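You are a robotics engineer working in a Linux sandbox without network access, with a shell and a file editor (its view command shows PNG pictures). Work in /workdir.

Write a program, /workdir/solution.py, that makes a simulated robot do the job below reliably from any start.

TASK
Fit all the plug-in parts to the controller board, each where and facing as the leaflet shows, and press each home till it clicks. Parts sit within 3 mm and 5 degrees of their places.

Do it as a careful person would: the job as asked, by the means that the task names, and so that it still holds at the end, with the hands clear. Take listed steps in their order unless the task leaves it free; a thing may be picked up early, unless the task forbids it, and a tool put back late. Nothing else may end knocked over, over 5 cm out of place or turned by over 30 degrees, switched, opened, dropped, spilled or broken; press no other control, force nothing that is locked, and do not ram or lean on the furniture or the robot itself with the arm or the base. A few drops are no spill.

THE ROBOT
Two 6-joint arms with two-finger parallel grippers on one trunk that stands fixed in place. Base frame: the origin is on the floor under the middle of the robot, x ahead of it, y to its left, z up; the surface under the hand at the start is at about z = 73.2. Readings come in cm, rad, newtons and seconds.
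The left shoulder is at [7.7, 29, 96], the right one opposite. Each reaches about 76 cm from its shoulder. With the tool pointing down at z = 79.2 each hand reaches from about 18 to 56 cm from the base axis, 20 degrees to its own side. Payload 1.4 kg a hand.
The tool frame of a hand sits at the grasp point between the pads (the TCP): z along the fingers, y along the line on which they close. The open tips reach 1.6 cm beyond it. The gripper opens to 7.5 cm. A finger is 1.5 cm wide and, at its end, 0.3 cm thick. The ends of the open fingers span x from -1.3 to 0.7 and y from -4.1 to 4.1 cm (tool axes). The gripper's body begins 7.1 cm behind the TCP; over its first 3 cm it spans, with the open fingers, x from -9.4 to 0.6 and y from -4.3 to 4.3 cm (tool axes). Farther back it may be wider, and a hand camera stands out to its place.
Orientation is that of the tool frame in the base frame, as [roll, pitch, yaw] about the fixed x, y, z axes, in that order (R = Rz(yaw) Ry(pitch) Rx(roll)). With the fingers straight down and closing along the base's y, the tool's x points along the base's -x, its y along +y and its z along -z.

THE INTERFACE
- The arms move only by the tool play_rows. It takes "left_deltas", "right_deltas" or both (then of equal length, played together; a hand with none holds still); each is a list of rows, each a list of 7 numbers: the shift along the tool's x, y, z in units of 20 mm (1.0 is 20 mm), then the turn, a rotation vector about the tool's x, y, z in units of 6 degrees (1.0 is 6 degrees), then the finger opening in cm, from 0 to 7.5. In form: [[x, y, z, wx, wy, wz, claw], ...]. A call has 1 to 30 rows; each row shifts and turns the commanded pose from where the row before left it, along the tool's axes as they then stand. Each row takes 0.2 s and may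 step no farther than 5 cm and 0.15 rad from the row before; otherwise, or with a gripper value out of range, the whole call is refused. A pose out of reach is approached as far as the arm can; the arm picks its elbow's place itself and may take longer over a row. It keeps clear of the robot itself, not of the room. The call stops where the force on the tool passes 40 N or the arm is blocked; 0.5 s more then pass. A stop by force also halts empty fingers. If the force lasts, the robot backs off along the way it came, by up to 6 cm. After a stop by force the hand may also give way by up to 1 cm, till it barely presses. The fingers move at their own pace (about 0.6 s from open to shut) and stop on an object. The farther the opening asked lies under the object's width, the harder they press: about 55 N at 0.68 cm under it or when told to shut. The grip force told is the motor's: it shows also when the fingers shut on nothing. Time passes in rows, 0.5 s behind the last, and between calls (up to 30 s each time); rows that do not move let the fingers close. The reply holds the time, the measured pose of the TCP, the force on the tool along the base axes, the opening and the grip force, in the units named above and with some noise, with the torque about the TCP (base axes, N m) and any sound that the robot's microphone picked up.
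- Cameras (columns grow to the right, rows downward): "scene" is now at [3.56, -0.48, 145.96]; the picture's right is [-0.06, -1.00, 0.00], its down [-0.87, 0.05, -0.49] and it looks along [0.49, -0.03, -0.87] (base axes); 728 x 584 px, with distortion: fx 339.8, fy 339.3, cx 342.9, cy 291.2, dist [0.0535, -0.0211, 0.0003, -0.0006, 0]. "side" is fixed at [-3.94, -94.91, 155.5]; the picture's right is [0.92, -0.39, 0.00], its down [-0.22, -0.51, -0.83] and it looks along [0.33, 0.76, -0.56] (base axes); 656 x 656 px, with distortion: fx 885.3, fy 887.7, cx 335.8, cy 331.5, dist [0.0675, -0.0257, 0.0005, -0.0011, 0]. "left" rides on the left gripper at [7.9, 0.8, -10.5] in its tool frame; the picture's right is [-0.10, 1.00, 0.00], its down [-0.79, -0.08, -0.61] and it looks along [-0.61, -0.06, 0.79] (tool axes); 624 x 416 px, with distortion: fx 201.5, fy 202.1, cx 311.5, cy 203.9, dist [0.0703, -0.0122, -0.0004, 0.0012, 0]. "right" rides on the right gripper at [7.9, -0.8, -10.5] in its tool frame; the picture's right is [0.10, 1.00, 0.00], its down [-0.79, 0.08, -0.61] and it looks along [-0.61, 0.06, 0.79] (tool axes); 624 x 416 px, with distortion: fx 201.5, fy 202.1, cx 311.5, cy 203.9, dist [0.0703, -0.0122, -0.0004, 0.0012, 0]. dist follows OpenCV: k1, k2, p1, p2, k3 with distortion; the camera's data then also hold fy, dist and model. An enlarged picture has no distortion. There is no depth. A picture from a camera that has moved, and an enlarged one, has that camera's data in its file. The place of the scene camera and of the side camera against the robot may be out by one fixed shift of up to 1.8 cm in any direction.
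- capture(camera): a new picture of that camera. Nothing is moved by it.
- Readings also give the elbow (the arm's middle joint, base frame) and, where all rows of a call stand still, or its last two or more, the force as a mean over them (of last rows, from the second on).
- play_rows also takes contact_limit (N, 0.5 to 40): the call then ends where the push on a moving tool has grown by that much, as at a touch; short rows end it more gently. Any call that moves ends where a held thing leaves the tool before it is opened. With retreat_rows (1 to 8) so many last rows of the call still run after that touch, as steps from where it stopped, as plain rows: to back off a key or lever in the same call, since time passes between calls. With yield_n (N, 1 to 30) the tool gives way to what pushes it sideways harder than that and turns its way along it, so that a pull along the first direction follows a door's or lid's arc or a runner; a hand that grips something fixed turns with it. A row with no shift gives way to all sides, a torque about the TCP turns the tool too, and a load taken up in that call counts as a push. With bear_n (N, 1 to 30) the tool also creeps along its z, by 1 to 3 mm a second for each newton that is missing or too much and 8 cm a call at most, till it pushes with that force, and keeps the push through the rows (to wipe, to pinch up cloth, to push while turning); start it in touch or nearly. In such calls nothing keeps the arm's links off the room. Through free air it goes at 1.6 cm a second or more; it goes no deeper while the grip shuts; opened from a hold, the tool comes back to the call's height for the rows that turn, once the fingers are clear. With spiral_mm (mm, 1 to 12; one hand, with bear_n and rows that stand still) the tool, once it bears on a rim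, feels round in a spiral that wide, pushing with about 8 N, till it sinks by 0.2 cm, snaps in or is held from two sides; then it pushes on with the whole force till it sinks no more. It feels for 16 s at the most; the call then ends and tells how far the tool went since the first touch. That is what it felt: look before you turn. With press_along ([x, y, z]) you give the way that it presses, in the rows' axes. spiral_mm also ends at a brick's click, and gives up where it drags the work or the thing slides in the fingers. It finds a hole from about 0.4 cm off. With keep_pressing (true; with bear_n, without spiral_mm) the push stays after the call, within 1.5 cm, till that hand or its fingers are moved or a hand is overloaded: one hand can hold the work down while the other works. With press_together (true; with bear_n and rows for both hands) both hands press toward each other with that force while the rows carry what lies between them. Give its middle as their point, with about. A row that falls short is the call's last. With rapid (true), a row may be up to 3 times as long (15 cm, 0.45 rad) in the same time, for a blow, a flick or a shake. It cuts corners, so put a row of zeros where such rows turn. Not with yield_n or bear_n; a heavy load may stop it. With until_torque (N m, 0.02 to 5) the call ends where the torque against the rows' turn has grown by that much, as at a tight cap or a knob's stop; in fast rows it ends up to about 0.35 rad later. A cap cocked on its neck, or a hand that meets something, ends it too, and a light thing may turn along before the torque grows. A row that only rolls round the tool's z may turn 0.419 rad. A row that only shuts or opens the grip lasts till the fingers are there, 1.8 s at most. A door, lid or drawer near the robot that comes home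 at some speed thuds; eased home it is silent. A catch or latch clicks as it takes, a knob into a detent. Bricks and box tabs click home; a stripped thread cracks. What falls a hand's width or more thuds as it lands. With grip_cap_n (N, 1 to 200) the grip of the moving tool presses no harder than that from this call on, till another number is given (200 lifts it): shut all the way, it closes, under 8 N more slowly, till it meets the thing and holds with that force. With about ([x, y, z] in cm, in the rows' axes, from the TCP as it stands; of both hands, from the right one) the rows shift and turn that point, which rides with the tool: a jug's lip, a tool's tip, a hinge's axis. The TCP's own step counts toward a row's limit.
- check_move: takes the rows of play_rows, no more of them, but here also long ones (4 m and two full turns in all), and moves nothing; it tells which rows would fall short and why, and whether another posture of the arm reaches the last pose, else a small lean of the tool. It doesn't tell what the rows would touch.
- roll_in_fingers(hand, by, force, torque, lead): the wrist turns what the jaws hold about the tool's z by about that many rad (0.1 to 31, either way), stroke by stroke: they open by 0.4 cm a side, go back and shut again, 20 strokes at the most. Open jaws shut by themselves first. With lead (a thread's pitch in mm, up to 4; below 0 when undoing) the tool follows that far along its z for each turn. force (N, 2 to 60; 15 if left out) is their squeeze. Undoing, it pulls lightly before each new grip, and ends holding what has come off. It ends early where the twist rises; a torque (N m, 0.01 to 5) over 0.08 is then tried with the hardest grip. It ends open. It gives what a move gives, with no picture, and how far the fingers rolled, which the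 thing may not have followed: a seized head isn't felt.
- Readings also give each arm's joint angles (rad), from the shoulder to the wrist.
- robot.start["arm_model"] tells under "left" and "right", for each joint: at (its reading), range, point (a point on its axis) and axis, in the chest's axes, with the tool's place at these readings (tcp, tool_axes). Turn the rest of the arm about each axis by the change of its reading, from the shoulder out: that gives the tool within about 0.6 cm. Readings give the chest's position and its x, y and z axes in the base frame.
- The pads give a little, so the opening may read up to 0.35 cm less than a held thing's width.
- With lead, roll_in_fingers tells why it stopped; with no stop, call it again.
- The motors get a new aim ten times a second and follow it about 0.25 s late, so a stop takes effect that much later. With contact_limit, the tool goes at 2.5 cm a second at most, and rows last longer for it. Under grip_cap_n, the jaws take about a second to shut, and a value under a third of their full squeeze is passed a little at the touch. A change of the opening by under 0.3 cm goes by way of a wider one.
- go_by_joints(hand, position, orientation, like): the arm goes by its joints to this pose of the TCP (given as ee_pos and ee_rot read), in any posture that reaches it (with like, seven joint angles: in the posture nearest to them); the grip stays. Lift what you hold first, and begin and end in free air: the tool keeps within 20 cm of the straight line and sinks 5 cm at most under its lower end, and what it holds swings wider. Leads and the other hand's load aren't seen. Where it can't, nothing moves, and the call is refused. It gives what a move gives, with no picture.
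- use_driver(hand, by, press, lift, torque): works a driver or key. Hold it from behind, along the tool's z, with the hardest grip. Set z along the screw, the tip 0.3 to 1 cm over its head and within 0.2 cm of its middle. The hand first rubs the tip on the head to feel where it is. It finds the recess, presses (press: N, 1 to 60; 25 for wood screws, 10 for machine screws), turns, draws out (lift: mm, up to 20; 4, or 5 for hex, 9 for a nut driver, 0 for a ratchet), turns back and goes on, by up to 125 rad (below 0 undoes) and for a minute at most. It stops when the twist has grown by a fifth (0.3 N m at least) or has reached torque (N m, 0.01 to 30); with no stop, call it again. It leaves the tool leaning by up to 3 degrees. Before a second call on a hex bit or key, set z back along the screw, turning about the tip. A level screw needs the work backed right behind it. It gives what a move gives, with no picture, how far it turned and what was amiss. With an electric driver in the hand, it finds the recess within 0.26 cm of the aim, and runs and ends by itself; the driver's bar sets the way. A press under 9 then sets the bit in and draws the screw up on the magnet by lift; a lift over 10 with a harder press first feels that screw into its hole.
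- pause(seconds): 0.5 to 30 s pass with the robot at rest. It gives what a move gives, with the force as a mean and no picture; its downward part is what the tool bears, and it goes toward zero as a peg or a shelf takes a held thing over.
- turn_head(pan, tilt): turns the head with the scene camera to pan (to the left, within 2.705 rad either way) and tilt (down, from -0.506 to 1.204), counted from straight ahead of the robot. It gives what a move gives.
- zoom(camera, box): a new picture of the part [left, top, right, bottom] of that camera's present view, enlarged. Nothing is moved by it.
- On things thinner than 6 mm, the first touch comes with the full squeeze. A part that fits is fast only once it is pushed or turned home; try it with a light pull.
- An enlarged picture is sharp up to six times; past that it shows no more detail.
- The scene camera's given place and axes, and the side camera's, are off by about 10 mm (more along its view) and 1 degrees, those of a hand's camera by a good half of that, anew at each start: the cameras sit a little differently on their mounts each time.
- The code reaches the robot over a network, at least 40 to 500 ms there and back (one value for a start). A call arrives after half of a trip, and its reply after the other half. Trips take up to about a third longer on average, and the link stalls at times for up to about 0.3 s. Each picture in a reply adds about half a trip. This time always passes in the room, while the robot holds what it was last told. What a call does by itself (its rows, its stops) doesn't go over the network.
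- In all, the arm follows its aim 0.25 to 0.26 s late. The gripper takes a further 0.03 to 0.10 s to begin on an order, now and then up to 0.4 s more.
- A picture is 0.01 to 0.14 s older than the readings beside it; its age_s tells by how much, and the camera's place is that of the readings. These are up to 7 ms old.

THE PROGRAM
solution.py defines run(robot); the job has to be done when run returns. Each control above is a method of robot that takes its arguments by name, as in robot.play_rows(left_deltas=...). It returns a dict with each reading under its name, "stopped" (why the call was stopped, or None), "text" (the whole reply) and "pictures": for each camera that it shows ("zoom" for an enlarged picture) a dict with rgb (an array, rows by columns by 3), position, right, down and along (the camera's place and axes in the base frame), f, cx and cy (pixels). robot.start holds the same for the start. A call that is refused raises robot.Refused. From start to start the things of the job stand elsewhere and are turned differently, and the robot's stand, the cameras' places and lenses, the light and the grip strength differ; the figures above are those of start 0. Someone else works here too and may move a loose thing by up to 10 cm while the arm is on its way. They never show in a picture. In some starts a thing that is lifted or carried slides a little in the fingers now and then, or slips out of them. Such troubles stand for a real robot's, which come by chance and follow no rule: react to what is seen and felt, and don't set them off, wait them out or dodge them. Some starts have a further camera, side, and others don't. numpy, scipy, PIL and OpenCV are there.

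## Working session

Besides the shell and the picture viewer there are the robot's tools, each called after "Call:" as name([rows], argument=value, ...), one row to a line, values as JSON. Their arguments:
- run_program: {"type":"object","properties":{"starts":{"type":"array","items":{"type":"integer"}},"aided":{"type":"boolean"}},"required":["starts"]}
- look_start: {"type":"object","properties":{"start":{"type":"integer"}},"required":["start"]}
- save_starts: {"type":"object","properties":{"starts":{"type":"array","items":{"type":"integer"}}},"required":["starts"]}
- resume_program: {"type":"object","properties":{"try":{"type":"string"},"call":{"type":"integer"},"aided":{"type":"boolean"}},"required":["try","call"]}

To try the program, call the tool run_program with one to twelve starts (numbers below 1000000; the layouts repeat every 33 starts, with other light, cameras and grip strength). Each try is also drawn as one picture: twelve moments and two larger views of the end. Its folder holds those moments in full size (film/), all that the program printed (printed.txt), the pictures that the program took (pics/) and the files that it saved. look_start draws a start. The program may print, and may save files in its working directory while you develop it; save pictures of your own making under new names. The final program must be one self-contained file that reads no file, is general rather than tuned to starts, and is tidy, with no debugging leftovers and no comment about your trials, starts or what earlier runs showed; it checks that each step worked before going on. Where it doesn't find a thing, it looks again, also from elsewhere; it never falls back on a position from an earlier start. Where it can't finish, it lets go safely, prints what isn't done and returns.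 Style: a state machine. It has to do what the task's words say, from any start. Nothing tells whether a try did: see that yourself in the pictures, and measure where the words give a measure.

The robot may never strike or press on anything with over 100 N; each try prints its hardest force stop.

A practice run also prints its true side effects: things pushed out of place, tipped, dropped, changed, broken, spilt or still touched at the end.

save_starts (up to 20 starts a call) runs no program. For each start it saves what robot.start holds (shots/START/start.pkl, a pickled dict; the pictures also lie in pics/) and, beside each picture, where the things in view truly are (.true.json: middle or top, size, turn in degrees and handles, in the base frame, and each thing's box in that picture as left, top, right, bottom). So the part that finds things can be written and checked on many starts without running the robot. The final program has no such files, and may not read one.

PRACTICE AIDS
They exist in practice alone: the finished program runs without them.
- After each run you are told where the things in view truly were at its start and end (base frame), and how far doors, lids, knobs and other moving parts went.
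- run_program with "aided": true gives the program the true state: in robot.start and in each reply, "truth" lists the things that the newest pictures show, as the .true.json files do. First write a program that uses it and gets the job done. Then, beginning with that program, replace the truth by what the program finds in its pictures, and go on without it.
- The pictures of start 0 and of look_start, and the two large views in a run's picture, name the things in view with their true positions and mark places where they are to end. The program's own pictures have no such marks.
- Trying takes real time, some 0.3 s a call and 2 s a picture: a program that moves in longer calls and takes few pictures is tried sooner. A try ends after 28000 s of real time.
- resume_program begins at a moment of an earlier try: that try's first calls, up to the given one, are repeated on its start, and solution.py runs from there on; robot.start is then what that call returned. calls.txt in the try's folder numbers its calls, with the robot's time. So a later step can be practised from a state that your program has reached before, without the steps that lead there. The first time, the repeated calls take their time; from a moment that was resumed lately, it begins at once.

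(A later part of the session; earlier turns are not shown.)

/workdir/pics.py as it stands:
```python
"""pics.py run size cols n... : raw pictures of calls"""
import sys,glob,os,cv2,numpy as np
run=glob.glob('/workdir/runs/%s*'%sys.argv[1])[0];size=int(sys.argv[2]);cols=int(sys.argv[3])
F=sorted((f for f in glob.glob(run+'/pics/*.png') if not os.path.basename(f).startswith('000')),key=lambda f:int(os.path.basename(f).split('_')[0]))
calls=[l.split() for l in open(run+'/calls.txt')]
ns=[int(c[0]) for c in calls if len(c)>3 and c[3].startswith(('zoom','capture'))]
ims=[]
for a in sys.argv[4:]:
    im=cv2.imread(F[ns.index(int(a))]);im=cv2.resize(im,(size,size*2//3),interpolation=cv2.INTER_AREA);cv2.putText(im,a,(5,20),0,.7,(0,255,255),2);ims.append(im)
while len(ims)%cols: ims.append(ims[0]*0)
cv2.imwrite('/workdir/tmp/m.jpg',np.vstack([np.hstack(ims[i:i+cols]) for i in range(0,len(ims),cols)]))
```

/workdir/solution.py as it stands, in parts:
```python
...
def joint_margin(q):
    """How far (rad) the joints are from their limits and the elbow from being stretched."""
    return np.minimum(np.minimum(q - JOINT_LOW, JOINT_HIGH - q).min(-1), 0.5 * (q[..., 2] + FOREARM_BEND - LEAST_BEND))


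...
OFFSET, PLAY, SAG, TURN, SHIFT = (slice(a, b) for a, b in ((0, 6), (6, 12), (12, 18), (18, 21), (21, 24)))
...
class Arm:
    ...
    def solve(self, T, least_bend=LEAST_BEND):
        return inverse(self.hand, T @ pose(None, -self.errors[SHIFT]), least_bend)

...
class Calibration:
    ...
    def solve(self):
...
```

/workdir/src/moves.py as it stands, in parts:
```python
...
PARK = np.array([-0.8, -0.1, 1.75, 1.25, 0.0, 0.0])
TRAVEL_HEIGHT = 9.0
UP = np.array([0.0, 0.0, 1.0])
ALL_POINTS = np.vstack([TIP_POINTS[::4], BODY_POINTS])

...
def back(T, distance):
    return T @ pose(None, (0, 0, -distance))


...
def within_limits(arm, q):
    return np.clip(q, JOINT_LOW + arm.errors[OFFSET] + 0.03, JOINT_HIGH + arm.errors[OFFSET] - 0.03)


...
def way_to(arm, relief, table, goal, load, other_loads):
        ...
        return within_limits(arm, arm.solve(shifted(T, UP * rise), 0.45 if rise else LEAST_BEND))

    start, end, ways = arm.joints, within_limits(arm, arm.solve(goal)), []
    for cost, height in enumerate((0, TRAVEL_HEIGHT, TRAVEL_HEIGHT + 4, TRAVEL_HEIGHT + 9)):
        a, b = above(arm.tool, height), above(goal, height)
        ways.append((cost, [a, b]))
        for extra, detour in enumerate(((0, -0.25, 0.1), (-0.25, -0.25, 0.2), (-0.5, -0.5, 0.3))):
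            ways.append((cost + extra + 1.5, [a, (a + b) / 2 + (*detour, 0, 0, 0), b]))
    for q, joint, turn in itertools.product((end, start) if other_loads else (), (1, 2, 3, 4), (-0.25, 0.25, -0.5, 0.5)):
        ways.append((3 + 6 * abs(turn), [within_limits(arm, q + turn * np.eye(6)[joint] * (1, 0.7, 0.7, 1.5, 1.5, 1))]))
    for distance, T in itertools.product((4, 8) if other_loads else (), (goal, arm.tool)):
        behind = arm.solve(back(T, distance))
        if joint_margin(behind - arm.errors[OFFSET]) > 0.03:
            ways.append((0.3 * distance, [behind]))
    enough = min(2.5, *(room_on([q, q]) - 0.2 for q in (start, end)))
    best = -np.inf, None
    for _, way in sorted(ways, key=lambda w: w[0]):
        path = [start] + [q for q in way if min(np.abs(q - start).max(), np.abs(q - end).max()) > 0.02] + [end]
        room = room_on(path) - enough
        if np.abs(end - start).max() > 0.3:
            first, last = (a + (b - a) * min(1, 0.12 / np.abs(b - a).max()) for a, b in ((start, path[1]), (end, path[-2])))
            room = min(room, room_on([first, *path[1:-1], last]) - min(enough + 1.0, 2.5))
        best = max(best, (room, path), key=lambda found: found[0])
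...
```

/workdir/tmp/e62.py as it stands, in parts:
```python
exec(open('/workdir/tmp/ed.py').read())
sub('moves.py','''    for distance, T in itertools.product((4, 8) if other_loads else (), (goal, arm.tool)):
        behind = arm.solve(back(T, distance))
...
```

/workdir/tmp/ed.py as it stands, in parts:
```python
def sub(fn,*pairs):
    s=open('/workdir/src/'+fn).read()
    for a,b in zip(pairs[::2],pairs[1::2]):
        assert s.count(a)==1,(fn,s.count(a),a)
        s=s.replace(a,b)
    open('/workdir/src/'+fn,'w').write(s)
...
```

```bash
cd /workdir; cat > tmp/e63.py <<'E'
exec(open('/workdir/tmp/ed.py').read())
sub('moves.py','''    for q, joint, turn in itertools.product((end, start) if other_loads else (), (1, 2, 3, 4), (-0.25, 0.25, -0.5, 0.5)):
        ways.append((3 + 6 * abs(turn), [within_limits(arm, q + turn * np.eye(6)[joint] * (1, 0.7, 0.7, 1.5, 1.5, 1))]))
    for distance, T in itertools.product((4, 8) if other_loads else (), (goal, arm.tool)):
        behind = arm.solve(back(T, distance))
        if joint_margin(behind - arm.errors[OFFSET]) > 0.03:
            ways.append((0.3 * distance, [behind]))
''','''    if other_loads:
        for q, swerve, times in itertools.product((end, start), SWERVES, (-1, 1, -2, 2)):
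            ways.append((3 + 1.5 * abs(times), [within_limits(arm, q + times * swerve)]))
        for distance, T in itertools.product((4, 8), (goal, arm.tool)):
            behind = arm.solve(back(T, distance))
            if joint_margin(behind - arm.errors[OFFSET]) > 0.03:
                ways.append((0.3 * distance, [behind]))
''')
sub('moves.py','''TRAVEL_HEIGHT = 9.0
''','''TRAVEL_HEIGHT = 9.0
SWERVES = np.diag([0, 0.175, 0.175, 0.375, 0.375, 0])[1:5]
''')
E
python tmp/e63.py; timeout 100 python tmp/r7.py 1 | grep "bridge\|same"; grep -n "room_along\|way_to(" src/*.py | cut -c1-140; python build.py; python tmp/unused.py; python -c "import solution; print('ok')"; cp solution.py tmp/solution_051.py; cp -r src tmp/src_051
```

```text
start102 982 bridge in old -1.4(2) new 1.9(3) ends 6.0 3.7 without load: 3.6 > 3.5
_start97 928 bridge in old -0.7(2) new 3.4(3) ends 6.5 3.4 without load: 3.4 > 3.4
97 same 91 time 0.01818369590130049
src/moves.py:29:def room_along(arm, relief, path, load, other_loads):
src/moves.py:40:def way_to(arm, relief, table, goal, load, other_loads):
src/moves.py:43:        return room_along(arm, relief, path, load, other_loads)
src/moves.py:79:        path = way_to(arm, relief, table, goal, load, other_loads)
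[]
stored only set()
149
ok
```

Call:
run_program(starts=[234,240,212,213,214,215,216,217,218,219,220,221])

```text
start 234: the program ran to its end; ended at 1723 s after 1051 calls; force stops 1, the hardest at 40 N; side effects: none; picture: runs/051_start234/film.png
truly, at the start (base frame, cm): stepper driver middle [30.2, -4.4, 74.3], turned 18.0 degrees; stepper driver middle [62.0, 19.0, 74.3], turned 68.0 degrees; stepper driver middle [43.6, -1.2, 75.3], turned 16.0 degrees; stepper driver middle [56.6, 0.6, 74.0], turned 162.0 degrees; processor module middle [37.9, 29.8, 74.1], turned -112.0 degrees; relay middle [57.9, 6.6, 74.9], turned -4.0 degrees; memory card middle [54.8, 23.0, 75.0], turned -90.0 degrees; terminal plug middle [33.0, -24.2, 74.2], turned -87.0 degrees; terminal plug middle [58.5, -33.5, 74.2], turned 53.0 degrees; terminal plug middle [63.9, -37.7, 74.2], turned 72.0 degrees; flat fuse middle [29.6, -38.7, 73.4], turned -51.0 degrees; flat fuse middle [38.3, -2.9, 73.4], turned 122.0 degrees; fan bridge middle [51.3, -15.8, 74.9], turned 34.0 degrees; nozzle pack middle [47.5, 39.5, 74.1], turned -170.0 degrees
truly, at the end (base frame, cm): stepper driver middle [51.1, -1.5, 76.6], turned -90.0 degrees; stepper driver middle [51.1, -7.5, 76.6], turned -90.0 degrees; stepper driver middle [51.1, -4.5, 76.6], turned -90.0 degrees; stepper driver middle [51.1, -10.5, 76.6], turned -90.0 degrees; processor module middle [47.1, -1.0, 76.3], turned -90.0 degrees; relay middle [47.1, -6.8, 77.1], turned -91.0 degrees; memory card middle [47.1, -11.8, 76.8], turned -90.0 degrees; terminal plug middle [42.8, 0.6, 76.5], turned -90.0 degrees; terminal plug middle [42.8, -2.6, 76.5], turned -90.0 degrees; terminal plug middle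 [42.8, -5.5, 76.5], turned -89.0 degrees; flat fuse middle [42.9, -9.0, 76.4], turned -90.0 degrees; flat fuse middle [42.9, -12.4, 76.4], turned 90.0 degrees; fan bridge middle [51.1, -6.0, 77.6], turned -90.0 degrees; teal spares box right lid wing middle [36.8, 59.5, 73.3], turned to 0.0 degrees (shut 90.0, open 0.0); teal spares box lid flap middle [47.0, 51.0, 73.3], turned to 0.0 degrees (shut 90.0, open 0.0); nozzle pack middle [47.5, 39.5, 74.1], turned -170.0 degrees
truly, parts that move: teal spares box right lid wing turns from 90 (shut) to 0 (open) degrees: 0 at the start, 0 to 0 on the way, 0 at the end; teal spares box lid flap turns from 90 (shut) to 0 (open) degrees: 0 at the start, 0 to 0 on the way, 0 at the end
Setback: the fingers have slipped off the blue driver
Setback: the fingers have slipped off the blue driver
Fitted the blue driver (X).
Fitted the blue driver (Y).
Fitted the blue driver (Z).
Fitted the purple driver (E).
Fitted the processor (CPU).
Fitted the relay (HEAT).
Fitted the card (CARD).
Fitted the green plug (POWER).
Fitted the orange plug (BED).
Fitted the grey plug (FAN).
Fitted the red fuse (10 A).
Fitted the green fuse (30 A).
Fitted the bridge (posts).

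start 240: the program ran to its end; ended at 1271 s after 893 calls; force stops 0; side effects: none; picture: runs/051_start240/film.png
truly, at the start (base frame, cm): stepper driver middle [55.1, 24.5, 74.0], turned 31.0 degrees; stepper driver middle [41.2, -19.2, 74.3], turned 155.0 degrees; stepper driver middle [38.8, -15.7, 74.0], turned 166.0 degrees; stepper driver middle [36.7, -7.6, 74.3], turned -63.0 degrees; processor module middle [39.5, 16.5, 74.1], turned -71.0 degrees; relay middle [61.3, -10.1, 74.9], turned 13.0 degrees; memory card middle [59.8, 18.0, 75.0], turned -90.0 degrees; terminal plug middle [44.3, -33.8, 74.2], turned -59.0 degrees; terminal plug middle [35.2, -39.1, 74.2], turned -6.0 degrees; terminal plug middle [35.6, -44.1, 74.2], turned -166.0 degrees; flat fuse middle [39.7, -28.3, 73.4], turned 72.0 degrees; flat fuse middle [40.4, -3.2, 73.4], turned -82.0 degrees; fan bridge middle [59.1, -36.0, 75.8], turned -90.0 degrees; nozzle pack middle [52.5, 34.5, 74.1], turned -170.0 degrees
truly, at the end (base frame, cm): stepper driver middle [56.1, -6.5, 76.6], turned -90.0 degrees; stepper driver middle [56.1, -9.5, 76.6], turned -90.0 degrees; stepper driver middle [56.1, -12.5, 76.6], turned -90.0 degrees; stepper driver middle [56.1, -15.5, 76.6], turned -90.0 degrees; processor module middle [52.1, -6.0, 76.3], turned -90.0 degrees; relay middle [52.1, -11.8, 77.1], turned -90.0 degrees; memory card middle [52.1, -16.8, 76.8], turned -90.0 degrees; terminal plug middle [47.8, -4.4, 76.6], turned -91.0 degrees; terminal plug middle [47.7, -7.6, 76.5], turned -90.0 degrees; terminal plug middle [47.8, -10.5, 76.5], turned -90.0 degrees; flat fuse middle [47.9, -14.0, 76.4], turned 90.0 degrees; flat fuse middle [47.9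, -17.5, 76.4], turned -90.0 degrees; fan bridge middle [56.1, -11.0, 77.6], turned -90.0 degrees; teal spares box right lid wing middle [41.8, 54.5, 73.3], turned to 0.0 degrees (shut 90.0, open 0.0); teal spares box right back ear middle [40.7, 64.2, 73.3], turned to 0.0 degrees (shut 90.0, open 0.0); teal spares box lid flap middle [52.0, 46.0, 73.3], turned to 0.0 degrees (shut 90.0, open 0.0)
truly, parts that move: teal spares box right lid wing turns from 90 (shut) to 0 (open) degrees: 0 at the start, 0 to 0 on the way, 0 at the end; teal spares box right back ear turns from 90 (shut) to 0 (open) degrees: 0 at the start, 0 to 0 on the way, 0 at the end; teal spares box lid flap turns from 90 (shut) to 0 (open) degrees: 0 at the start, 0 to 0 on the way, 0 at the end; teal spares box lid turns from 90 (shut) to 0 (open) degrees: -0 at the start, -0 to -0 on the way, -0 at the end
Fitted the blue driver (X).
Fitted the blue driver (Y).
Fitted the blue driver (Z).
Fitted the purple driver (E).
Fitted the processor (CPU).
Fitted the relay (HEAT).
Fitted the card (CARD).
Fitted the green plug (POWER).
Fitted the orange plug (BED).
Fitted the grey plug (FAN).
Setback: the red fuse doesn't click
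Fitted the red fuse (10 A).
Fitted the green fuse (30 A).
Fitted the bridge (posts).

start 212: the program ran to its end; ended at 1494 s after 847 calls; force stops 0; side effects: none; picture: runs/051_start212/film.png
truly, at the start (base frame, cm): stepper driver middle [23.3, 23.7, 74.0], turned -172.0 degrees; stepper driver middle [56.5, 31.0, 74.3], turned 176.0 degrees; stepper driver middle [48.6, 25.2, 74.3], turned -142.0 degrees; stepper driver middle [36.6, 7.9, 75.3], turned -49.0 degrees; processor module middle [43.8, 7.3, 74.1], turned 50.0 degrees; relay middle [24.7, 39.6, 74.0], turned -84.0 degrees; memory card middle [39.8, 28.0, 75.0], turned -90.0 degrees; terminal plug middle [49.6, -27.4, 74.2], turned -159.0 degrees; terminal plug middle [38.0, -40.7, 73.9], turned -160.0 degrees; terminal plug middle [19.8, -26.4, 74.2], turned 148.0 degrees; flat fuse middle [44.0, -23.1, 73.4], turned -74.0 degrees; flat fuse middle [43.4, -15.8, 73.4], turned -104.0 degrees; fan bridge middle [25.3, -10.1, 75.2], turned -48.0 degrees; scrap tray middle [35.5, -51.0, 74.6], turned -90.0 degrees; nozzle pack middle [32.5, 44.5, 74.1], turned -170.0 degrees; controller board leaflet middle [61.6, 0.2, 86.5], turned -97.0 degrees
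truly, at the end (base frame, cm): stepper driver middle [36.1, -2.5, 76.6], turned -90.0 degrees; stepper driver middle [36.1, 3.5, 76.6], turned -90.0 degrees; stepper driver middle [36.1, -5.5, 76.6], turned -90.0 degrees; processor module middle [32.1, 4.0, 76.4], turned -90.0 degrees; relay middle [32.1, -1.8, 77.1], turned -90.0 degrees; memory card middle [32.1, -6.8, 76.8], turned -90.0 degrees; terminal plug middle [27.8, 5.6, 76.5], turned -90.0 degrees; terminal plug middle [27.7, 2.4, 76.5], turned -91.0 degrees; terminal plug middle [27.7, -0.5, 76.5], turned -90.0 degrees; flat fuse middle [27.9, -4.1, 76.4], turned -90.0 degrees; flat fuse middle [27.9, -7.4, 76.4], turned 90.0 degrees; fan bridge middle [36.1, -1.0, 77.6], turned 90.0 degrees; nozzle pack middle [32.5, 44.5, 74.1], turned -170.0 degrees; teal spares box lid flap middle [32.0, 56.0, 73.3], turned to 0.0 degrees (shut 90.0, open 0.0); scrap tray middle [35.5, -51.0, 74.6], turned -90.0 degrees; teal spares box right lid wing middle [21.8, 64.5, 73.3], turned to 0.0 degrees (shut 90.0, open 0.0)
truly, parts that move: teal spares box lid flap turns from 90 (shut) to 0 (open) degrees: 0 at the start, 0 to 0 on the way, 0 at the end; teal spares box lid turns from 90 (shut) to 0 (open) degrees: -0 at the start, -0 to -0 on the way, -0 at the end; teal spares box right lid wing turns from 90 (shut) to 0 (open) degrees: 0 at the start, 0 to 0 on the way, 0 at the end
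Fitted the blue driver (X).
Fitted the blue driver (Y).
Fitted the blue driver (Z).
Fitted the purple driver (E).
Fitted the processor (CPU).
Fitted the relay (HEAT).
Fitted the card (CARD).
Fitted the green plug (POWER).
Fitted the orange plug (BED).
Fitted the grey plug (FAN).
Fitted the red fuse (10 A).
Fitted the green fuse (30 A).
Fitted the bridge (posts).

start 213: the program ran to its end; ended at 1604 s after 927 calls; force stops 0; side effects: none; picture: runs/051_start213/film.png
truly, at the start (base frame, cm): stepper driver middle [53.7, 26.8, 74.1], turned 94.0 degrees; stepper driver middle [30.5, -4.1, 74.3], turned -169.0 degrees; stepper driver middle [37.5, -20.4, 75.3], turned 23.0 degrees; stepper driver middle [53.7, -10.4, 74.3], turned 11.0 degrees; processor module middle [51.5, -1.6, 74.4], turned -123.0 degrees; relay middle [30.1, 10.4, 74.9], turned -70.0 degrees; memory card middle [49.8, 18.0, 75.0], turned -90.0 degrees; terminal plug middle [26.5, -38.1, 74.2], turned 88.0 degrees; terminal plug middle [27.9, -15.5, 74.2], turned 104.0 degrees; terminal plug middle [30.3, -9.5, 74.2], turned 92.0 degrees; flat fuse middle [29.9, -31.3, 73.4], turned -129.0 degrees; flat fuse middle [54.5, -23.1, 73.4], turned 89.0 degrees; fan bridge middle [49.1, -36.0, 75.8], turned -90.0 degrees; nozzle pack middle [42.5, 34.5, 74.1], turned -170.0 degrees; controller board leaflet middle [70.0, -15.9, 86.5], turned -84.0 degrees; teal spares box lid flap middle [42.0, 46.0, 73.3], turned to 0.0 degrees (shut 90.0, open 0.0)
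truly, at the end (base frame, cm): stepper driver middle [46.1, -12.5, 76.6], turned -90.0 degrees; stepper driver middle [46.1, -6.5, 76.6], turned -90.0 degrees; stepper driver middle [46.1, -9.5, 76.6], turned -90.0 degrees; stepper driver middle [46.1, -15.5, 76.6], turned -90.0 degrees; processor module middle [42.1, -6.0, 76.3], turned -90.0 degrees; relay middle [42.1, -11.8, 77.1], turned -90.0 degrees; memory card middle [42.1, -16.8, 76.8], turned -90.0 degrees; terminal plug middle [37.8, -4.4, 76.5], turned -91.0 degrees; terminal plug middle [37.8, -7.6, 76.5], turned -91.0 degrees; terminal plug middle [37.8, -10.5, 76.6], turned -90.0 degrees; flat fuse middle [37.9, -14.0, 76.4], turned 90.0 degrees; flat fuse middle [37.9, -17.5, 76.4], turned 90.0 degrees; fan bridge middle [46.1, -11.0, 77.6], turned 90.0 degrees; teal spares box right lid wing middle [31.8, 54.5, 73.3], turned to 0.0 degrees (shut 90.0, open 0.0); teal spares box right back ear middle [30.7, 64.2, 73.3], turned to 0.0 degrees (shut 90.0, open 0.0); teal spares box lid flap middle [42.0, 46.0, 73.3], turned to 0.0 degrees (shut 90.0, open 0.0)
truly, parts that move: teal spares box lid flap turns from 90 (shut) to 0 (open) degrees: 0 at the start, 0 to 0 on the way, 0 at the end; teal spares box right lid wing turns from 90 (shut) to 0 (open) degrees: 0 at the start, 0 to 0 on the way, 0 at the end; teal spares box right back ear turns from 90 (shut) to 0 (open) degrees: 0 at the start, 0 to 0 on the way, 0 at the end; teal spares box left lid wing turns from 90 (shut) to 0 (open) degrees: 0 at the start, 0 to 0 on the way, 0 at the end
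Fitted the blue driver (X).
Fitted the blue driver (Y).
Fitted the blue driver (Z).
Setback: the fingers don't get round the purple driver
Fitted the purple driver (E).
Fitted the processor (CPU).
Fitted the relay (HEAT).
Setback: the card isn't in the fingers as it should be
Fitted the card (CARD).
Fitted the green plug (POWER).
Fitted the orange plug (BED).
Fitted the grey plug (FAN).
Fitted the red fuse (10 A).
Fitted the green fuse (30 A).
Fitted the bridge (posts).

start 214: the program ran to its end; ended at 1661 s after 1089 calls; force stops 0; side effects: none; picture: runs/051_start214/film.png
truly, at the start (base frame, cm): stepper driver middle [54.4, -1.8, 74.3], turned -85.0 degrees; stepper driver middle [52.6, 8.0, 74.3], turned -10.0 degrees; stepper driver middle [54.3, -12.7, 74.3], turned 103.0 degrees; stepper driver middle [30.9, -8.0, 74.3], turned -151.0 degrees; processor module middle [34.8, 0.2, 75.2], turned 55.0 degrees; relay middle [57.2, 24.0, 74.9], turned 54.0 degrees; memory card middle [49.8, 23.0, 75.0], turned -90.0 degrees; terminal plug middle [43.6, -16.4, 75.0], turned 48.0 degrees; terminal plug middle [54.7, -23.9, 74.2], turned -58.0 degrees; terminal plug middle [47.9, -17.6, 74.2], turned 160.0 degrees; flat fuse middle [54.0, -8.2, 73.4], turned 1.0 degrees; flat fuse middle [30.5, -26.1, 73.4], turned 54.0 degrees; fan bridge middle [49.1, -31.0, 75.8], turned -90.0 degrees; nozzle pack middle [42.5, 39.5, 74.1], turned -170.0 degrees; teal spares box lid flap middle [42.0, 51.0, 73.3], turned to 0.0 degrees (shut 90.0, open 0.0); teal spares box right lid wing middle [31.8, 59.5, 73.3], turned to 0.0 degrees (shut 90.0, open 0.0)
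truly, at the end (base frame, cm): stepper driver middle [46.1, -7.5, 76.6], turned -90.0 degrees; stepper driver middle [46.1, -1.5, 76.6], turned -90.0 degrees; stepper driver middle [46.1, -4.5, 76.6], turned -90.0 degrees; stepper driver middle [46.1, -10.5, 76.6], turned -91.0 degrees; processor module middle [42.1, -1.0, 76.4], turned -90.0 degrees; relay middle [42.1, -6.8, 77.1], turned -90.0 degrees; memory card middle [42.1, -11.8, 76.8], turned -90.0 degrees; terminal plug middle [37.8, 0.6, 76.5], turned -89.0 degrees; terminal plug middle [37.8, -2.6, 76.5], turned -90.0 degrees; terminal plug middle [37.7, -5.5, 76.5], turned -90.0 degrees; flat fuse middle [37.9, -9.0, 76.4], turned -90.0 degrees; flat fuse middle [37.9, -12.5, 76.4], turned 90.0 degrees; fan bridge middle [46.1, -6.0, 77.6], turned 90.0 degrees; teal spares box right lid wing middle [31.8, 59.5, 73.3], turned to 0.0 degrees (shut 90.0, open 0.0); teal spares box lid flap middle [42.0, 51.0, 73.3], turned to 0.0 degrees (shut 90.0, open 0.0); nozzle pack middle [42.5, 39.5, 74.1], turned -170.0 degrees
truly, parts that move: teal spares box lid flap turns from 90 (shut) to 0 (open) degrees: 0 at the start, 0 to 0 on the way, 0 at the end; teal spares box right lid wing turns from 90 (shut) to 0 (open) degrees: 0 at the start, 0 to 0 on the way, 0 at the end
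Fitted the blue driver (X).
Fitted the blue driver (Y).
Setback: the fingers missed the blue driver
Fitted the blue driver (Z).
Fitted the purple driver (E).
Fitted the processor (CPU).
Fitted the relay (HEAT).
Fitted the card (CARD).
Fitted the green plug (POWER).
Fitted the orange plug (BED).
Fitted the grey plug (FAN).
Fitted the red fuse (10 A).
Setback: the green fuse isn't in the fingers as it should be
Setback: the green fuse doesn't click
Setback: the green fuse isn't in the fingers as it should be
Fitted the green fuse (30 A).
Fitted the bridge (posts).

start 215: the program ran to its end; ended at 1070 s after 740 calls; force stops 0; side effects: none; picture: runs/051_start215/film.png
truly, at the start (base frame, cm): stepper driver middle [27.4, 2.6, 74.3], turned 108.0 degrees; stepper driver middle [38.8, 3.5, 74.3], turned -127.0 degrees; stepper driver middle [28.3, -10.8, 74.3], turned -66.0 degrees; stepper driver middle [43.9, -19.3, 75.3], turned 167.0 degrees; processor module middle [59.9, 19.8, 74.1], turned 134.0 degrees; relay middle [32.5, -8.0, 74.0], turned -123.0 degrees; memory card middle [49.8, 18.0, 75.0], turned -90.0 degrees; terminal plug middle [53.5, -21.2, 74.2], turned -10.0 degrees; terminal plug middle [53.4, -10.0, 74.2], turned 41.0 degrees; terminal plug middle [31.5, -32.5, 74.2], turned -130.0 degrees; flat fuse middle [35.4, -48.5, 73.3], turned 4.0 degrees; flat fuse middle [25.9, -41.6, 73.4], turned -171.0 degrees; fan bridge middle [31.3, -23.0, 74.7], turned -20.0 degrees; nozzle pack middle [42.5, 34.5, 74.1], turned -170.0 degrees; controller board leaflet middle [66.7, -6.6, 86.5], turned -89.0 degrees
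truly, at the end (base frame, cm): stepper driver middle [46.1, -12.5, 76.6], turned -90.0 degrees; stepper driver middle [46.1, -9.5, 76.6], turned -91.0 degrees; stepper driver middle [46.1, -6.5, 76.6], turned -90.0 degrees; stepper driver middle [46.1, -15.5, 76.6], turned -90.0 degrees; processor module middle [42.1, -6.0, 76.3], turned -90.0 degrees; relay middle [42.1, -11.8, 77.1], turned -90.0 degrees; memory card middle [42.1, -16.8, 76.8], turned -90.0 degrees; terminal plug middle [37.8, -4.4, 76.5], turned -90.0 degrees; terminal plug middle [37.7, -7.6, 76.5], turned -91.0 degrees; terminal plug middle [37.8, -10.5, 76.6], turned -90.0 degrees; flat fuse middle [37.9, -14.0, 76.4], turned 90.0 degrees; flat fuse middle [37.9, -17.4, 76.4], turned -90.0 degrees; fan bridge middle [46.1, -11.0, 77.6], turned -90.0 degrees; teal spares box right lid wing middle [31.8, 54.5, 73.3], turned to 0.0 degrees (shut 90.0, open 0.0); teal spares box lid flap middle [42.0, 46.0, 73.3], turned to 0.0 degrees (shut 90.0, open 0.0); teal spares box right back ear middle [30.7, 64.2, 73.3], turned to 0.0 degrees (shut 90.0, open 0.0)
truly, parts that move: teal spares box right lid wing turns from 90 (shut) to 0 (open) degrees: 0 at the start, 0 to 0 on the way, 0 at the end; teal spares box right back ear turns from 90 (shut) to 0 (open) degrees: 0 at the start, 0 to 0 on the way, 0 at the end; teal spares box lid flap turns from 90 (shut) to 0 (open) degrees: 0 at the start, 0 to 0 on the way, 0 at the end
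Fitted the blue driver (X).
Fitted the blue driver (Y).
Fitted the blue driver (Z).
Fitted the purple driver (E).
Fitted the processor (CPU).
Fitted the relay (HEAT).
Fitted the card (CARD).
Fitted the green plug (POWER).
Fitted the orange plug (BED).
Fitted the grey plug (FAN).
Setback: the fingers missed the red fuse
Setback: the fingers missed the red fuse
Fitted the red fuse (10 A).
Fitted the green fuse (30 A).
Fitted the bridge (posts).

start 216: the program ran to its end; ended at 1440 s after 918 calls; force stops 0; side effects: none; picture: runs/051_start216/film.png
truly, at the start (base frame, cm): stepper driver middle [49.3, -6.4, 74.3], turned 104.0 degrees; stepper driver middle [58.5, 2.6, 74.3], turned 86.0 degrees; stepper driver middle [34.3, -22.3, 75.3], turned -55.0 degrees; stepper driver middle [37.2, 21.4, 74.3], turned 179.0 degrees; processor module middle [21.5, 5.8, 74.1], turned -44.0 degrees; relay middle [48.5, -20.4, 74.9], turned 69.0 degrees; memory card middle [44.8, 13.0, 75.0], turned -90.0 degrees; terminal plug middle [45.0, -31.1, 74.2], turned 168.0 degrees; terminal plug middle [26.0, -50.7, 74.2], turned 85.0 degrees; terminal plug middle [21.2, -18.4, 74.2], turned 115.0 degrees; flat fuse middle [29.0, -15.9, 73.8], turned 36.0 degrees; flat fuse middle [42.7, -29.0, 73.4], turned -93.0 degrees; fan bridge middle [44.1, -41.0, 75.8], turned -90.0 degrees; nozzle pack middle [37.5, 29.5, 74.1], turned -170.0 degrees; controller board leaflet middle [65.2, -25.6, 86.5], turned -98.0 degrees; teal spares box lid flap middle [37.0, 41.0, 73.3], turned to 0.0 degrees (shut 90.0, open 0.0)
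truly, at the end (base frame, cm): stepper driver middle [41.1, -11.5, 76.6], turned -90.0 degrees; stepper driver middle [41.1, -17.5, 76.5], turned -90.0 degrees; stepper driver middle [41.1, -14.5, 76.6], turned -90.0 degrees; stepper driver middle [41.1, -20.5, 76.6], turned -90.0 degrees; processor module middle [37.1, -11.0, 76.3], turned -90.0 degrees; relay middle [37.1, -16.8, 77.1], turned -91.0 degrees; memory card middle [37.1, -21.8, 76.8], turned -90.0 degrees; terminal plug middle [32.7, -9.4, 76.6], turned -90.0 degrees; terminal plug middle [32.8, -12.6, 76.5], turned -90.0 degrees; terminal plug middle [32.7, -15.5, 76.5], turned -90.0 degrees; flat fuse middle [32.9, -19.0, 76.4], turned -90.0 degrees; flat fuse middle [32.9, -22.4, 76.4], turned 90.0 degrees; fan bridge middle [41.1, -16.0, 77.5], turned 90.0 degrees; teal spares box right lid wing middle [26.8, 49.5, 73.3], turned to 0.0 degrees (shut 90.0, open 0.0); teal spares box right back ear middle [25.7, 59.2, 73.3], turned to 0.0 degrees (shut 90.0, open 0.0); teal spares box lid middle [37.0, 49.8, 73.3], turned to -0.0 degrees (shut 90.0, open 0.0)
truly, parts that move: teal spares box lid flap turns from 90 (shut) to 0 (open) degrees: 0 at the start, 0 to 0 on the way, 0 at the end; teal spares box right lid wing turns from 90 (shut) to 0 (open) degrees: 0 at the start, 0 to 0 on the way, 0 at the end; teal spares box right back ear turns from 90 (shut) to 0 (open) degrees: 0 at the start, 0 to 0 on the way, 0 at the end; teal spares box lid turns from 90 (shut) to 0 (open) degrees: -0 at the start, -0 to -0 on the way, -0 at the end
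Fitted the blue driver (X).
Fitted the blue driver (Y).
Fitted the blue driver (Z).
Fitted the purple driver (E).
Fitted the processor (CPU).
Fitted the relay (HEAT).
Setback: the card doesn't click
Setback: the card is out of reach this way
Setback: the card is out of reach this way
Fitted the card (CARD).
Fitted the green plug (POWER).
Fitted the orange plug (BED).
Fitted the grey plug (FAN).
Setback: the fingers missed the red fuse
Setback: the fingers missed the red fuse
Setback: the red fuse is out of reach this way
Setback: the red fuse is out of reach this way
Fitted the red fuse (10 A).
Fitted the green fuse (30 A).
Fitted the bridge (posts).

start 217: the program ran to its end; ended at 1329 s after 771 calls; force stops 0; side effects: none; picture: runs/051_start217/film.png
truly, at the start (base frame, cm): stepper driver middle [51.8, 39.5, 74.3], turned 48.0 degrees; stepper driver middle [38.0, 20.6, 74.3], turned -15.0 degrees; stepper driver middle [70.6, 37.3, 74.3], turned 18.0 degrees; stepper driver middle [32.9, 5.4, 74.3], turned 158.0 degrees; processor module middle [56.3, 8.4, 74.6], turned 179.0 degrees; relay middle [59.5, 14.8, 74.9], turned -101.0 degrees; memory card middle [54.8, 33.0, 75.0], turned -90.0 degrees; terminal plug middle [29.8, -19.0, 74.2], turned 168.0 degrees; terminal plug middle [36.4, -28.7, 74.2], turned 52.0 degrees; terminal plug middle [38.0, -22.0, 73.9], turned 114.0 degrees; flat fuse middle [52.5, -7.8, 73.4], turned 70.0 degrees; flat fuse middle [58.1, -0.1, 73.4], turned 55.0 degrees; fan bridge middle [58.4, -11.5, 75.2], turned -90.0 degrees; nozzle pack middle [47.5, 49.5, 74.1], turned -170.0 degrees
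truly, at the end (base frame, cm): stepper driver middle [51.1, 5.5, 76.6], turned -90.0 degrees; stepper driver middle [51.1, 8.5, 76.6], turned -89.0 degrees; stepper driver middle [51.1, 2.5, 76.6], turned -90.0 degrees; stepper driver middle [51.1, -0.5, 76.6], turned -90.0 degrees; processor module middle [47.1, 9.0, 76.4], turned -90.0 degrees; relay middle [47.1, 3.2, 77.1], turned -89.0 degrees; memory card middle [47.1, -1.8, 76.8], turned -90.0 degrees; terminal plug middle [42.8, 10.6, 76.6], turned -90.0 degrees; terminal plug middle [42.8, 7.4, 76.5], turned -89.0 degrees; terminal plug middle [42.8, 4.5, 76.5], turned -89.0 degrees; flat fuse middle [42.9, 1.0, 76.4], turned 90.0 degrees; flat fuse middle [42.9, -2.4, 76.4], turned 90.0 degrees; fan bridge middle [51.1, 4.0, 77.6], turned -90.0 degrees; nozzle pack middle [47.5, 49.5, 74.1], turned -170.0 degrees; teal spares box right lid wing middle [36.8, 69.5, 73.3], turned to 0.0 degrees (shut 90.0, open 0.0); scrap tray middle [50.5, -46.0, 74.6], turned -90.0 degrees
truly, parts that move: teal spares box right lid wing turns from 90 (shut) to 0 (open) degrees: 0 at the start, 0 to 0 on the way, 0 at the end; teal spares box lid flap turns from 90 (shut) to 0 (open) degrees: 0 at the start, 0 to 0 on the way, 0 at the end; teal spares box lid turns from 90 (shut) to 0 (open) degrees: -0 at the start, -0 to -0 on the way, -0 at the end; teal spares box left lid wing turns from 90 (shut) to 0 (open) degrees: 0 at the start, 0 to 0 on the way, 0 at the end
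Setback: the processor isn't where it was
Fitted the blue driver (X).
Fitted the blue driver (Y).
Fitted the blue driver (Z).
Fitted the purple driver (E).
Fitted the processor (CPU).
Fitted the relay (HEAT).
Fitted the card (CARD).
Fitted the green plug (POWER).
Fitted the orange plug (BED).
Fitted the grey plug (FAN).
Setback: the fingers missed the red fuse
Setback: the fingers missed the red fuse
Fitted the red fuse (10 A).
Fitted the green fuse (30 A).
Fitted the bridge (posts).

start 218: the program ran to its end; ended at 2121 s after 1119 calls; force stops 0; side effects: none; picture: runs/051_start218/film.png
truly, at the start (base frame, cm): stepper driver middle [57.2, 34.1, 74.3], turned 86.0 degrees; stepper driver middle [36.1, 16.2, 74.3], turned 89.0 degrees; stepper driver middle [39.4, -3.4, 75.3], turned -155.0 degrees; stepper driver middle [47.1, 17.6, 74.3], turned 84.0 degrees; processor module middle [28.2, 10.9, 74.1], turned -171.0 degrees; relay middle [68.0, 34.6, 74.9], turned -25.0 degrees; memory card middle [49.8, 33.0, 75.0], turned -90.0 degrees; terminal plug middle [56.6, -19.3, 74.2], turned 166.0 degrees; terminal plug middle [55.1, 8.7, 74.2], turned 8.0 degrees; terminal plug middle [53.3, -8.3, 74.2], turned -86.0 degrees; flat fuse middle [64.8, -17.4, 73.4], turned -87.0 degrees; flat fuse middle [34.5, -29.2, 73.4], turned -87.0 degrees; fan bridge middle [28.6, -15.3, 75.2], turned 64.0 degrees; scrap tray middle [45.5, -46.0, 74.6], turned -90.0 degrees; nozzle pack middle [42.5, 49.5, 74.1], turned -170.0 degrees; teal spares box lid flap middle [42.0, 61.0, 73.3], turned to 0.0 degrees (shut 90.0, open 0.0)
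truly, at the end (base frame, cm): stepper driver middle [46.1, 5.5, 76.6], turned -89.0 degrees; stepper driver middle [46.1, 2.5, 76.6], turned -89.0 degrees; stepper driver middle [46.1, 8.5, 76.6], turned -90.0 degrees; stepper driver middle [46.1, -0.5, 76.6], turned -89.0 degrees; processor module middle [42.1, 9.0, 76.3], turned -90.0 degrees; relay middle [70.6, 32.8, 74.0], turned 159.0 degrees; memory card middle [42.1, -1.8, 76.8], turned -90.0 degrees; terminal plug middle [37.8, 10.6, 76.6], turned -90.0 degrees; terminal plug middle [37.8, 7.4, 76.5], turned -90.0 degrees; terminal plug middle [37.8, 4.5, 76.5], turned -90.0 degrees; flat fuse middle [37.9, 1.0, 76.4], turned -90.0 degrees; flat fuse middle [37.9, -2.4, 76.4], turned 90.0 degrees; fan bridge middle [46.1, 4.0, 77.6], turned 90.0 degrees; nozzle pack middle [42.5, 49.5, 74.1], turned -170.0 degrees; scrap tray middle [45.5, -46.0, 74.6], turned -90.0 degrees; teal spares box lid flap middle [42.0, 61.0, 73.3], turned to 0.0 degrees (shut 90.0, open 0.0)
truly, parts that move: teal spares box lid flap turns from 90 (shut) to 0 (open) degrees: 0 at the start, 0 to 0 on the way, 0 at the end; teal spares box right lid wing turns from 90 (shut) to 0 (open) degrees: 0 at the start, 0 to 0 on the way, 0 at the end
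Fitted the blue driver (X).
Fitted the blue driver (Y).
Fitted the blue driver (Z).
Fitted the purple driver (E).
Fitted the processor (CPU).
Setback: the fingers don't get round the relay
Setback: the fingers don't get round the relay
Setback: no way to pick up the relay
Fitted the card (CARD).
Fitted the green plug (POWER).
Fitted the orange plug (BED).
Fitted the grey plug (FAN).
Setback: no steady view of the red fuse
Setback: no steady view of the red fuse
Fitted the red fuse (10 A).
Fitted the green fuse (30 A).
Fitted the bridge (posts).
Not done: the relay (HEAT).

start 219: the program ran to its end; ended at 1534 s after 1022 calls; force stops 2, the hardest at 40 N; side effects: none; picture: runs/051_start219/film.png
truly, at the start (base frame, cm): stepper driver middle [57.1, 0.9, 74.3], turned -39.0 degrees; stepper driver middle [37.9, 25.1, 74.3], turned 18.0 degrees; stepper driver middle [59.2, -5.5, 74.3], turned 126.0 degrees; stepper driver middle [37.3, 13.1, 74.3], turned -32.0 degrees; processor module middle [48.9, 29.4, 74.1], turned -17.0 degrees; relay middle [34.5, -6.8, 74.9], turned -115.0 degrees; memory card middle [54.8, 18.0, 75.0], turned -90.0 degrees; terminal plug middle [59.3, -10.6, 74.2], turned 137.0 degrees; terminal plug middle [41.7, 2.3, 74.2], turned -168.0 degrees; terminal plug middle [33.9, -48.9, 74.0], turned -117.0 degrees; flat fuse middle [57.8, -19.4, 73.4], turned 167.0 degrees; flat fuse middle [33.9, -18.7, 73.4], turned 105.0 degrees; fan bridge middle [36.0, -31.8, 75.2], turned 55.0 degrees; teal spares box right lid wing middle [36.8, 54.5, 73.3], turned to 0.0 degrees (shut 90.0, open 0.0); teal spares box lid flap middle [47.0, 46.0, 73.3], turned to 0.0 degrees (shut 90.0, open 0.0); nozzle pack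 middle [47.5, 34.5, 74.1], turned -170.0 degrees
truly, at the end (base frame, cm): stepper driver middle [51.1, -6.5, 76.6], turned -90.0 degrees; stepper driver middle [51.1, -12.5, 76.6], turned -90.0 degrees; stepper driver middle [60.7, -0.3, 74.3], turned 125.0 degrees; stepper driver middle [51.1, -15.5, 76.6], turned -90.0 degrees; processor module middle [47.1, -6.0, 76.3], turned -90.0 degrees; relay middle [47.1, -11.8, 77.1], turned -91.0 degrees; memory card middle [47.1, -16.8, 76.8], turned -89.0 degrees; terminal plug middle [42.7, -4.4, 76.5], turned -91.0 degrees; terminal plug middle [42.7, -7.6, 76.5], turned -91.0 degrees; terminal plug middle [42.8, -10.5, 76.6], turned -90.0 degrees; flat fuse middle [42.9, -14.0, 76.4], turned 90.0 degrees; flat fuse middle [42.9, -17.4, 76.4], turned 90.0 degrees; fan bridge middle [51.1, -11.0, 77.6], turned -90.0 degrees; teal spares box right lid wing middle [36.8, 54.5, 73.3], turned to 0.0 degrees (shut 90.0, open 0.0); teal spares box right back ear middle [35.7, 64.2, 73.3], turned to 0.0 degrees (shut 90.0, open 0.0); teal spares box lid flap middle [47.0, 46.0, 73.3], turned to 0.0 degrees (shut 90.0, open 0.0)
truly, parts that move: teal spares box right lid wing turns from 90 (shut) to 0 (open) degrees: 0 at the start, 0 to 0 on the way, 0 at the end; teal spares box lid flap turns from 90 (shut) to 0 (open) degrees: 0 at the start, 0 to 0 on the way, 0 at the end; teal spares box right back ear turns from 90 (shut) to 0 (open) degrees: 0 at the start, 0 to 0 on the way, 0 at the end; teal spares box lid turns from 90 (shut) to 0 (open) degrees: -0 at the start, -0 to -0 on the way, -0 at the end; teal spares box left lid wing turns from 90 (shut) to 0 (open) degrees: 0 at the start, 0 to 0 on the way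, 0 at the end
Fitted the blue driver (X).
Fitted the blue driver (Y).
Fitted the blue driver (Z).
Fitted the purple driver (E).
Fitted the processor (CPU).
Fitted the relay (HEAT).
Fitted the card (CARD).
Setback: the green plug isn't where it was
Fitted the green plug (POWER).
Fitted the orange plug (BED).
Fitted the grey plug (FAN).
Setback: the red fuse isn't home
Fitted the red fuse (10 A).
Fitted the green fuse (30 A).
Fitted the bridge (posts).

start 220: the program ran to its end; ended at 1857 s after 1021 calls; force stops 1, the hardest at 40 N; side effects: none; picture: runs/051_start220/film.png
truly, at the start (base frame, cm): stepper driver middle [48.6, -12.0, 74.3], turned -67.0 degrees; stepper driver middle [49.1, 0.9, 74.3], turned 76.0 degrees; stepper driver middle [30.5, -17.7, 75.1], turned 129.0 degrees; stepper driver middle [26.6, 2.0, 74.3], turned 46.0 degrees; processor module middle [38.8, 1.7, 74.4], turned -142.0 degrees; relay middle [30.2, 29.3, 74.0], turned -17.0 degrees; memory card middle [44.8, 18.0, 75.0], turned -90.0 degrees; terminal plug middle [19.8, -22.7, 74.2], turned -12.0 degrees; terminal plug middle [30.8, -48.9, 73.8], turned -72.0 degrees; terminal plug middle [49.9, -7.3, 74.2], turned -67.0 degrees; flat fuse middle [27.2, -44.8, 73.4], turned 111.0 degrees; flat fuse middle [25.8, -36.8, 73.4], turned 141.0 degrees; fan bridge middle [42.5, -25.0, 75.2], turned 2.0 degrees; nozzle pack middle [37.5, 34.5, 74.1], turned -170.0 degrees; controller board leaflet middle [62.8, -4.9, 86.5], turned -90.0 degrees
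truly, at the end (base frame, cm): stepper driver middle [41.1, -6.5, 76.6], turned -90.0 degrees; stepper driver middle [41.1, -12.5, 76.6], turned -90.0 degrees; stepper driver middle [41.1, -9.5, 76.6], turned -91.0 degrees; stepper driver middle [41.1, -15.5, 76.6], turned -90.0 degrees; processor module middle [37.1, -6.0, 76.4], turned -90.0 degrees; relay middle [37.1, -11.8, 77.1], turned -91.0 degrees; memory card middle [37.1, -16.8, 76.8], turned -90.0 degrees; terminal plug middle [32.8, -4.4, 76.5], turned -91.0 degrees; terminal plug middle [32.7, -7.6, 76.5], turned -90.0 degrees; terminal plug middle [32.7, -10.5, 76.5], turned -90.0 degrees; flat fuse middle [32.9, -14.0, 76.4], turned 90.0 degrees; flat fuse middle [32.9, -17.4, 76.4], turned 90.0 degrees; fan bridge middle [41.1, -11.0, 77.6], turned -90.0 degrees; teal spares box right lid wing middle [26.8, 54.5, 73.3], turned to 0.0 degrees (shut 90.0, open 0.0); teal spares box lid flap middle [37.0, 46.0, 73.3], turned to 0.0 degrees (shut 90.0, open 0.0); teal spares box lid middle [37.0, 54.8, 73.3], turned to -0.0 degrees (shut 90.0, open 0.0)
truly, parts that move: teal spares box right lid wing turns from 90 (shut) to 0 (open) degrees: 0 at the start, 0 to 0 on the way, 0 at the end; teal spares box lid flap turns from 90 (shut) to 0 (open) degrees: 0 at the start, 0 to 0 on the way, 0 at the end; teal spares box lid turns from 90 (shut) to 0 (open) degrees: -0 at the start, -0 to -0 on the way, -0 at the end
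Fitted the blue driver (X).
Fitted the blue driver (Y).
Setback: the blue driver doesn't find its socket
Fitted the blue driver (Z).
Setback: the fingers missed the purple driver
Fitted the purple driver (E).
Fitted the processor (CPU).
Fitted the relay (HEAT).
Fitted the card (CARD).
Fitted the green plug (POWER).
Fitted the orange plug (BED).
Fitted the grey plug (FAN).
Fitted the red fuse (10 A).
Fitted the green fuse (30 A).
Setback: the bridge has slipped
Setback: the fingers don't get round the bridge
Setback: the fingers don't get round the bridge
Setback: the fingers don't get round the bridge
Setback: no steady view of the bridge
Setback: the fingers don't get round the bridge
Setback: the fingers don't get round the bridge
Fitted the bridge (posts).

start 221: the program ran to its end; ended at 1108 s after 677 calls; force stops 0; side effects: none; picture: runs/051_start221/film.png
truly, at the start (base frame, cm): stepper driver middle [51.8, 11.3, 74.3], turned 79.0 degrees; stepper driver middle [52.9, 16.6, 74.3], turned -156.0 degrees; stepper driver middle [39.3, 9.1, 75.1], turned 165.0 degrees; stepper driver middle [20.5, 7.5, 74.3], turned 97.0 degrees; processor module middle [35.5, 12.8, 74.4], turned -51.0 degrees; relay middle [20.4, -2.7, 74.9], turned 135.0 degrees; memory card middle [44.8, 28.0, 75.0], turned -90.0 degrees; terminal plug middle [22.5, -9.3, 74.2], turned 66.0 degrees; terminal plug middle [42.5, -38.8, 74.0], turned -107.0 degrees; terminal plug middle [52.2, -4.3, 74.2], turned 130.0 degrees; flat fuse middle [27.2, -12.8, 73.4], turned -124.0 degrees; flat fuse middle [39.3, -38.3, 73.9], turned 101.0 degrees; fan bridge middle [50.8, -33.4, 75.2], turned -76.0 degrees; nozzle pack middle [37.5, 44.5, 74.1], turned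 -170.0 degrees; controller board leaflet middle [66.7, 2.9, 86.5], turned -88.0 degrees; scrap tray middle [40.5, -51.0, 74.6], turned -90.0 degrees
truly, at the end (base frame, cm): stepper driver middle [41.1, 0.5, 76.6], turned -90.0 degrees; stepper driver middle [41.1, -2.5, 76.6], turned -90.0 degrees; stepper driver middle [41.1, 3.5, 76.6], turned -90.0 degrees; stepper driver middle [41.1, -5.5, 76.6], turned -90.0 degrees; processor module middle [37.1, 4.0, 76.4], turned -90.0 degrees; relay middle [37.1, -1.8, 77.1], turned -90.0 degrees; memory card middle [37.1, -6.8, 76.8], turned -90.0 degrees; terminal plug middle [32.8, 5.6, 76.5], turned -89.0 degrees; terminal plug middle [32.8, 2.4, 76.6], turned -91.0 degrees; terminal plug middle [32.8, -0.5, 76.5], turned -91.0 degrees; flat fuse middle [32.9, -4.0, 76.4], turned 90.0 degrees; flat fuse middle [32.9, -7.4, 76.4], turned -90.0 degrees; fan bridge middle [41.1, -1.0, 77.6], turned 90.0 degrees; scrap tray middle [40.5, -51.0, 74.6], turned -90.0 degrees; nozzle pack middle [37.5, 44.5, 74.1], turned -170.0 degrees; teal spares box lid flap middle [37.0, 56.0, 73.3], turned to 0.0 degrees (shut 90.0, open 0.0)
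truly, parts that move: teal spares box lid flap turns from 90 (shut) to 0 (open) degrees: 0 at the start, 0 to 0 on the way, 0 at the end; teal spares box lid turns from 90 (shut) to 0 (open) degrees: -0 at the start, -0 to -0 on the way, -0 at the end
Fitted the blue driver (X).
Fitted the blue driver (Y).
Fitted the blue driver (Z).
Fitted the purple driver (E).
Fitted the processor (CPU).
Fitted the relay (HEAT).
Fitted the card (CARD).
Fitted the green plug (POWER).
Fitted the orange plug (BED).
Fitted the grey plug (FAN).
Fitted the red fuse (10 A).
Fitted the green fuse (30 A).
Fitted the bridge (posts).
```

```bash
cd /workdir; awk '$4=="zoom"||$4=="capture"{printf "%s(%d) ",$1,$2}' runs/051_start219/calls.txt | cut -c1-560; N=$(awk '($4=="zoom")&&$1>29{print $1}' runs/051_start219/calls.txt | head -30 | tr '\n' ' '); python pics.py 051_start219 330 6 $N; echo; awk '$4=="zoom"||$4=="capture"{printf "%s(%d) ",$1,$2}' runs/051_start218/calls.txt | cut -c1-1100
```

```text
4(4) 5(4) 6(4) 7(5) 8(5) 9(5) 10(6) 11(6) 13(13) 15(19) 17(24) 19(28) 22(37) 24(42) 26(47) 28(51) 31(75) 41(87) 43(91) 48(97) 56(107) 60(119) 68(130) 77(152) 86(163) 88(168) 98(179) 109(192) 118(203) 120(209) 122(214) 131(232) 133(235) 139(242) 148(253) 158(264) 169(277) 178(288) 185(305) 194(316) 197(323) 208(335) 216(345) 218(350) 227(361) 229(366) 236(373) 246(385) 254(395) 257(410) 268(428) 270(435) 272(442) 275(445) 285(462) 288(470) 300(484) 309(495) 311(499) 318(508) 320(512) 329(522) 340(535) 346(541) 355(553) 358(565) 368(587) 370(592) 373(597) 

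4(3) 5(4) 6(4) 7(4) 8(4) 9(4) 10(5) 11(5) 13(12) 15(17) 17(21) 19(27) 22(36) 24(42) 26(47) 28(52) 31(76) 54(109) 62(127) 71(137) 73(141) 78(146) 84(153) 91(161) 97(167) 103(174) 115(187) 126(198) 134(207) 136(213) 146(224) 148(229) 159(241) 170(252) 177(260) 186(270) 188(276) 195(284) 198(292) 208(302) 219(314) 227(322) 235(332) 237(338) 243(345) 245(350) 254(360) 263(371) 265(375) 272(383) 274(387) 284(397) 294(409) 296(421) 311(460) 326(497) 340(532) 358(571) 373(607) 392(650) 411(692) 428(731) 446(770) 467(816) 481(854) 500(897) 518(942) 533(984) 546(1026) 560(1056) 561(1056) 562(1056) 563(1056) 564(1056) 565(1056) 566(1057) 567(1057) 569(1071) 589(1108) 599(1132) 600(1132) 601(1132) 602(1132) 603(1133) 604(1133) 605(1133) 606(1133) 608(1151) 610(1164) 627(1202) 645(1241) 662(1313) 667(1341) 668(1341) 669(1341) 670(1342) 671(1342) 672(1342) 673(1342) 674(1342) 676(1357) 678(1361) 690(1376) 693(1382) 706(1396) 720(1413) 732(1427) 740(1437) 743(1448) 755(1461) 757(1466) 767(1477) 775(1486) 778(1498) 791(1514) 793(1517) 803(1528) 812(1539) 815(1550) 817(1557) 829(1576) 836(1592) 844(
```

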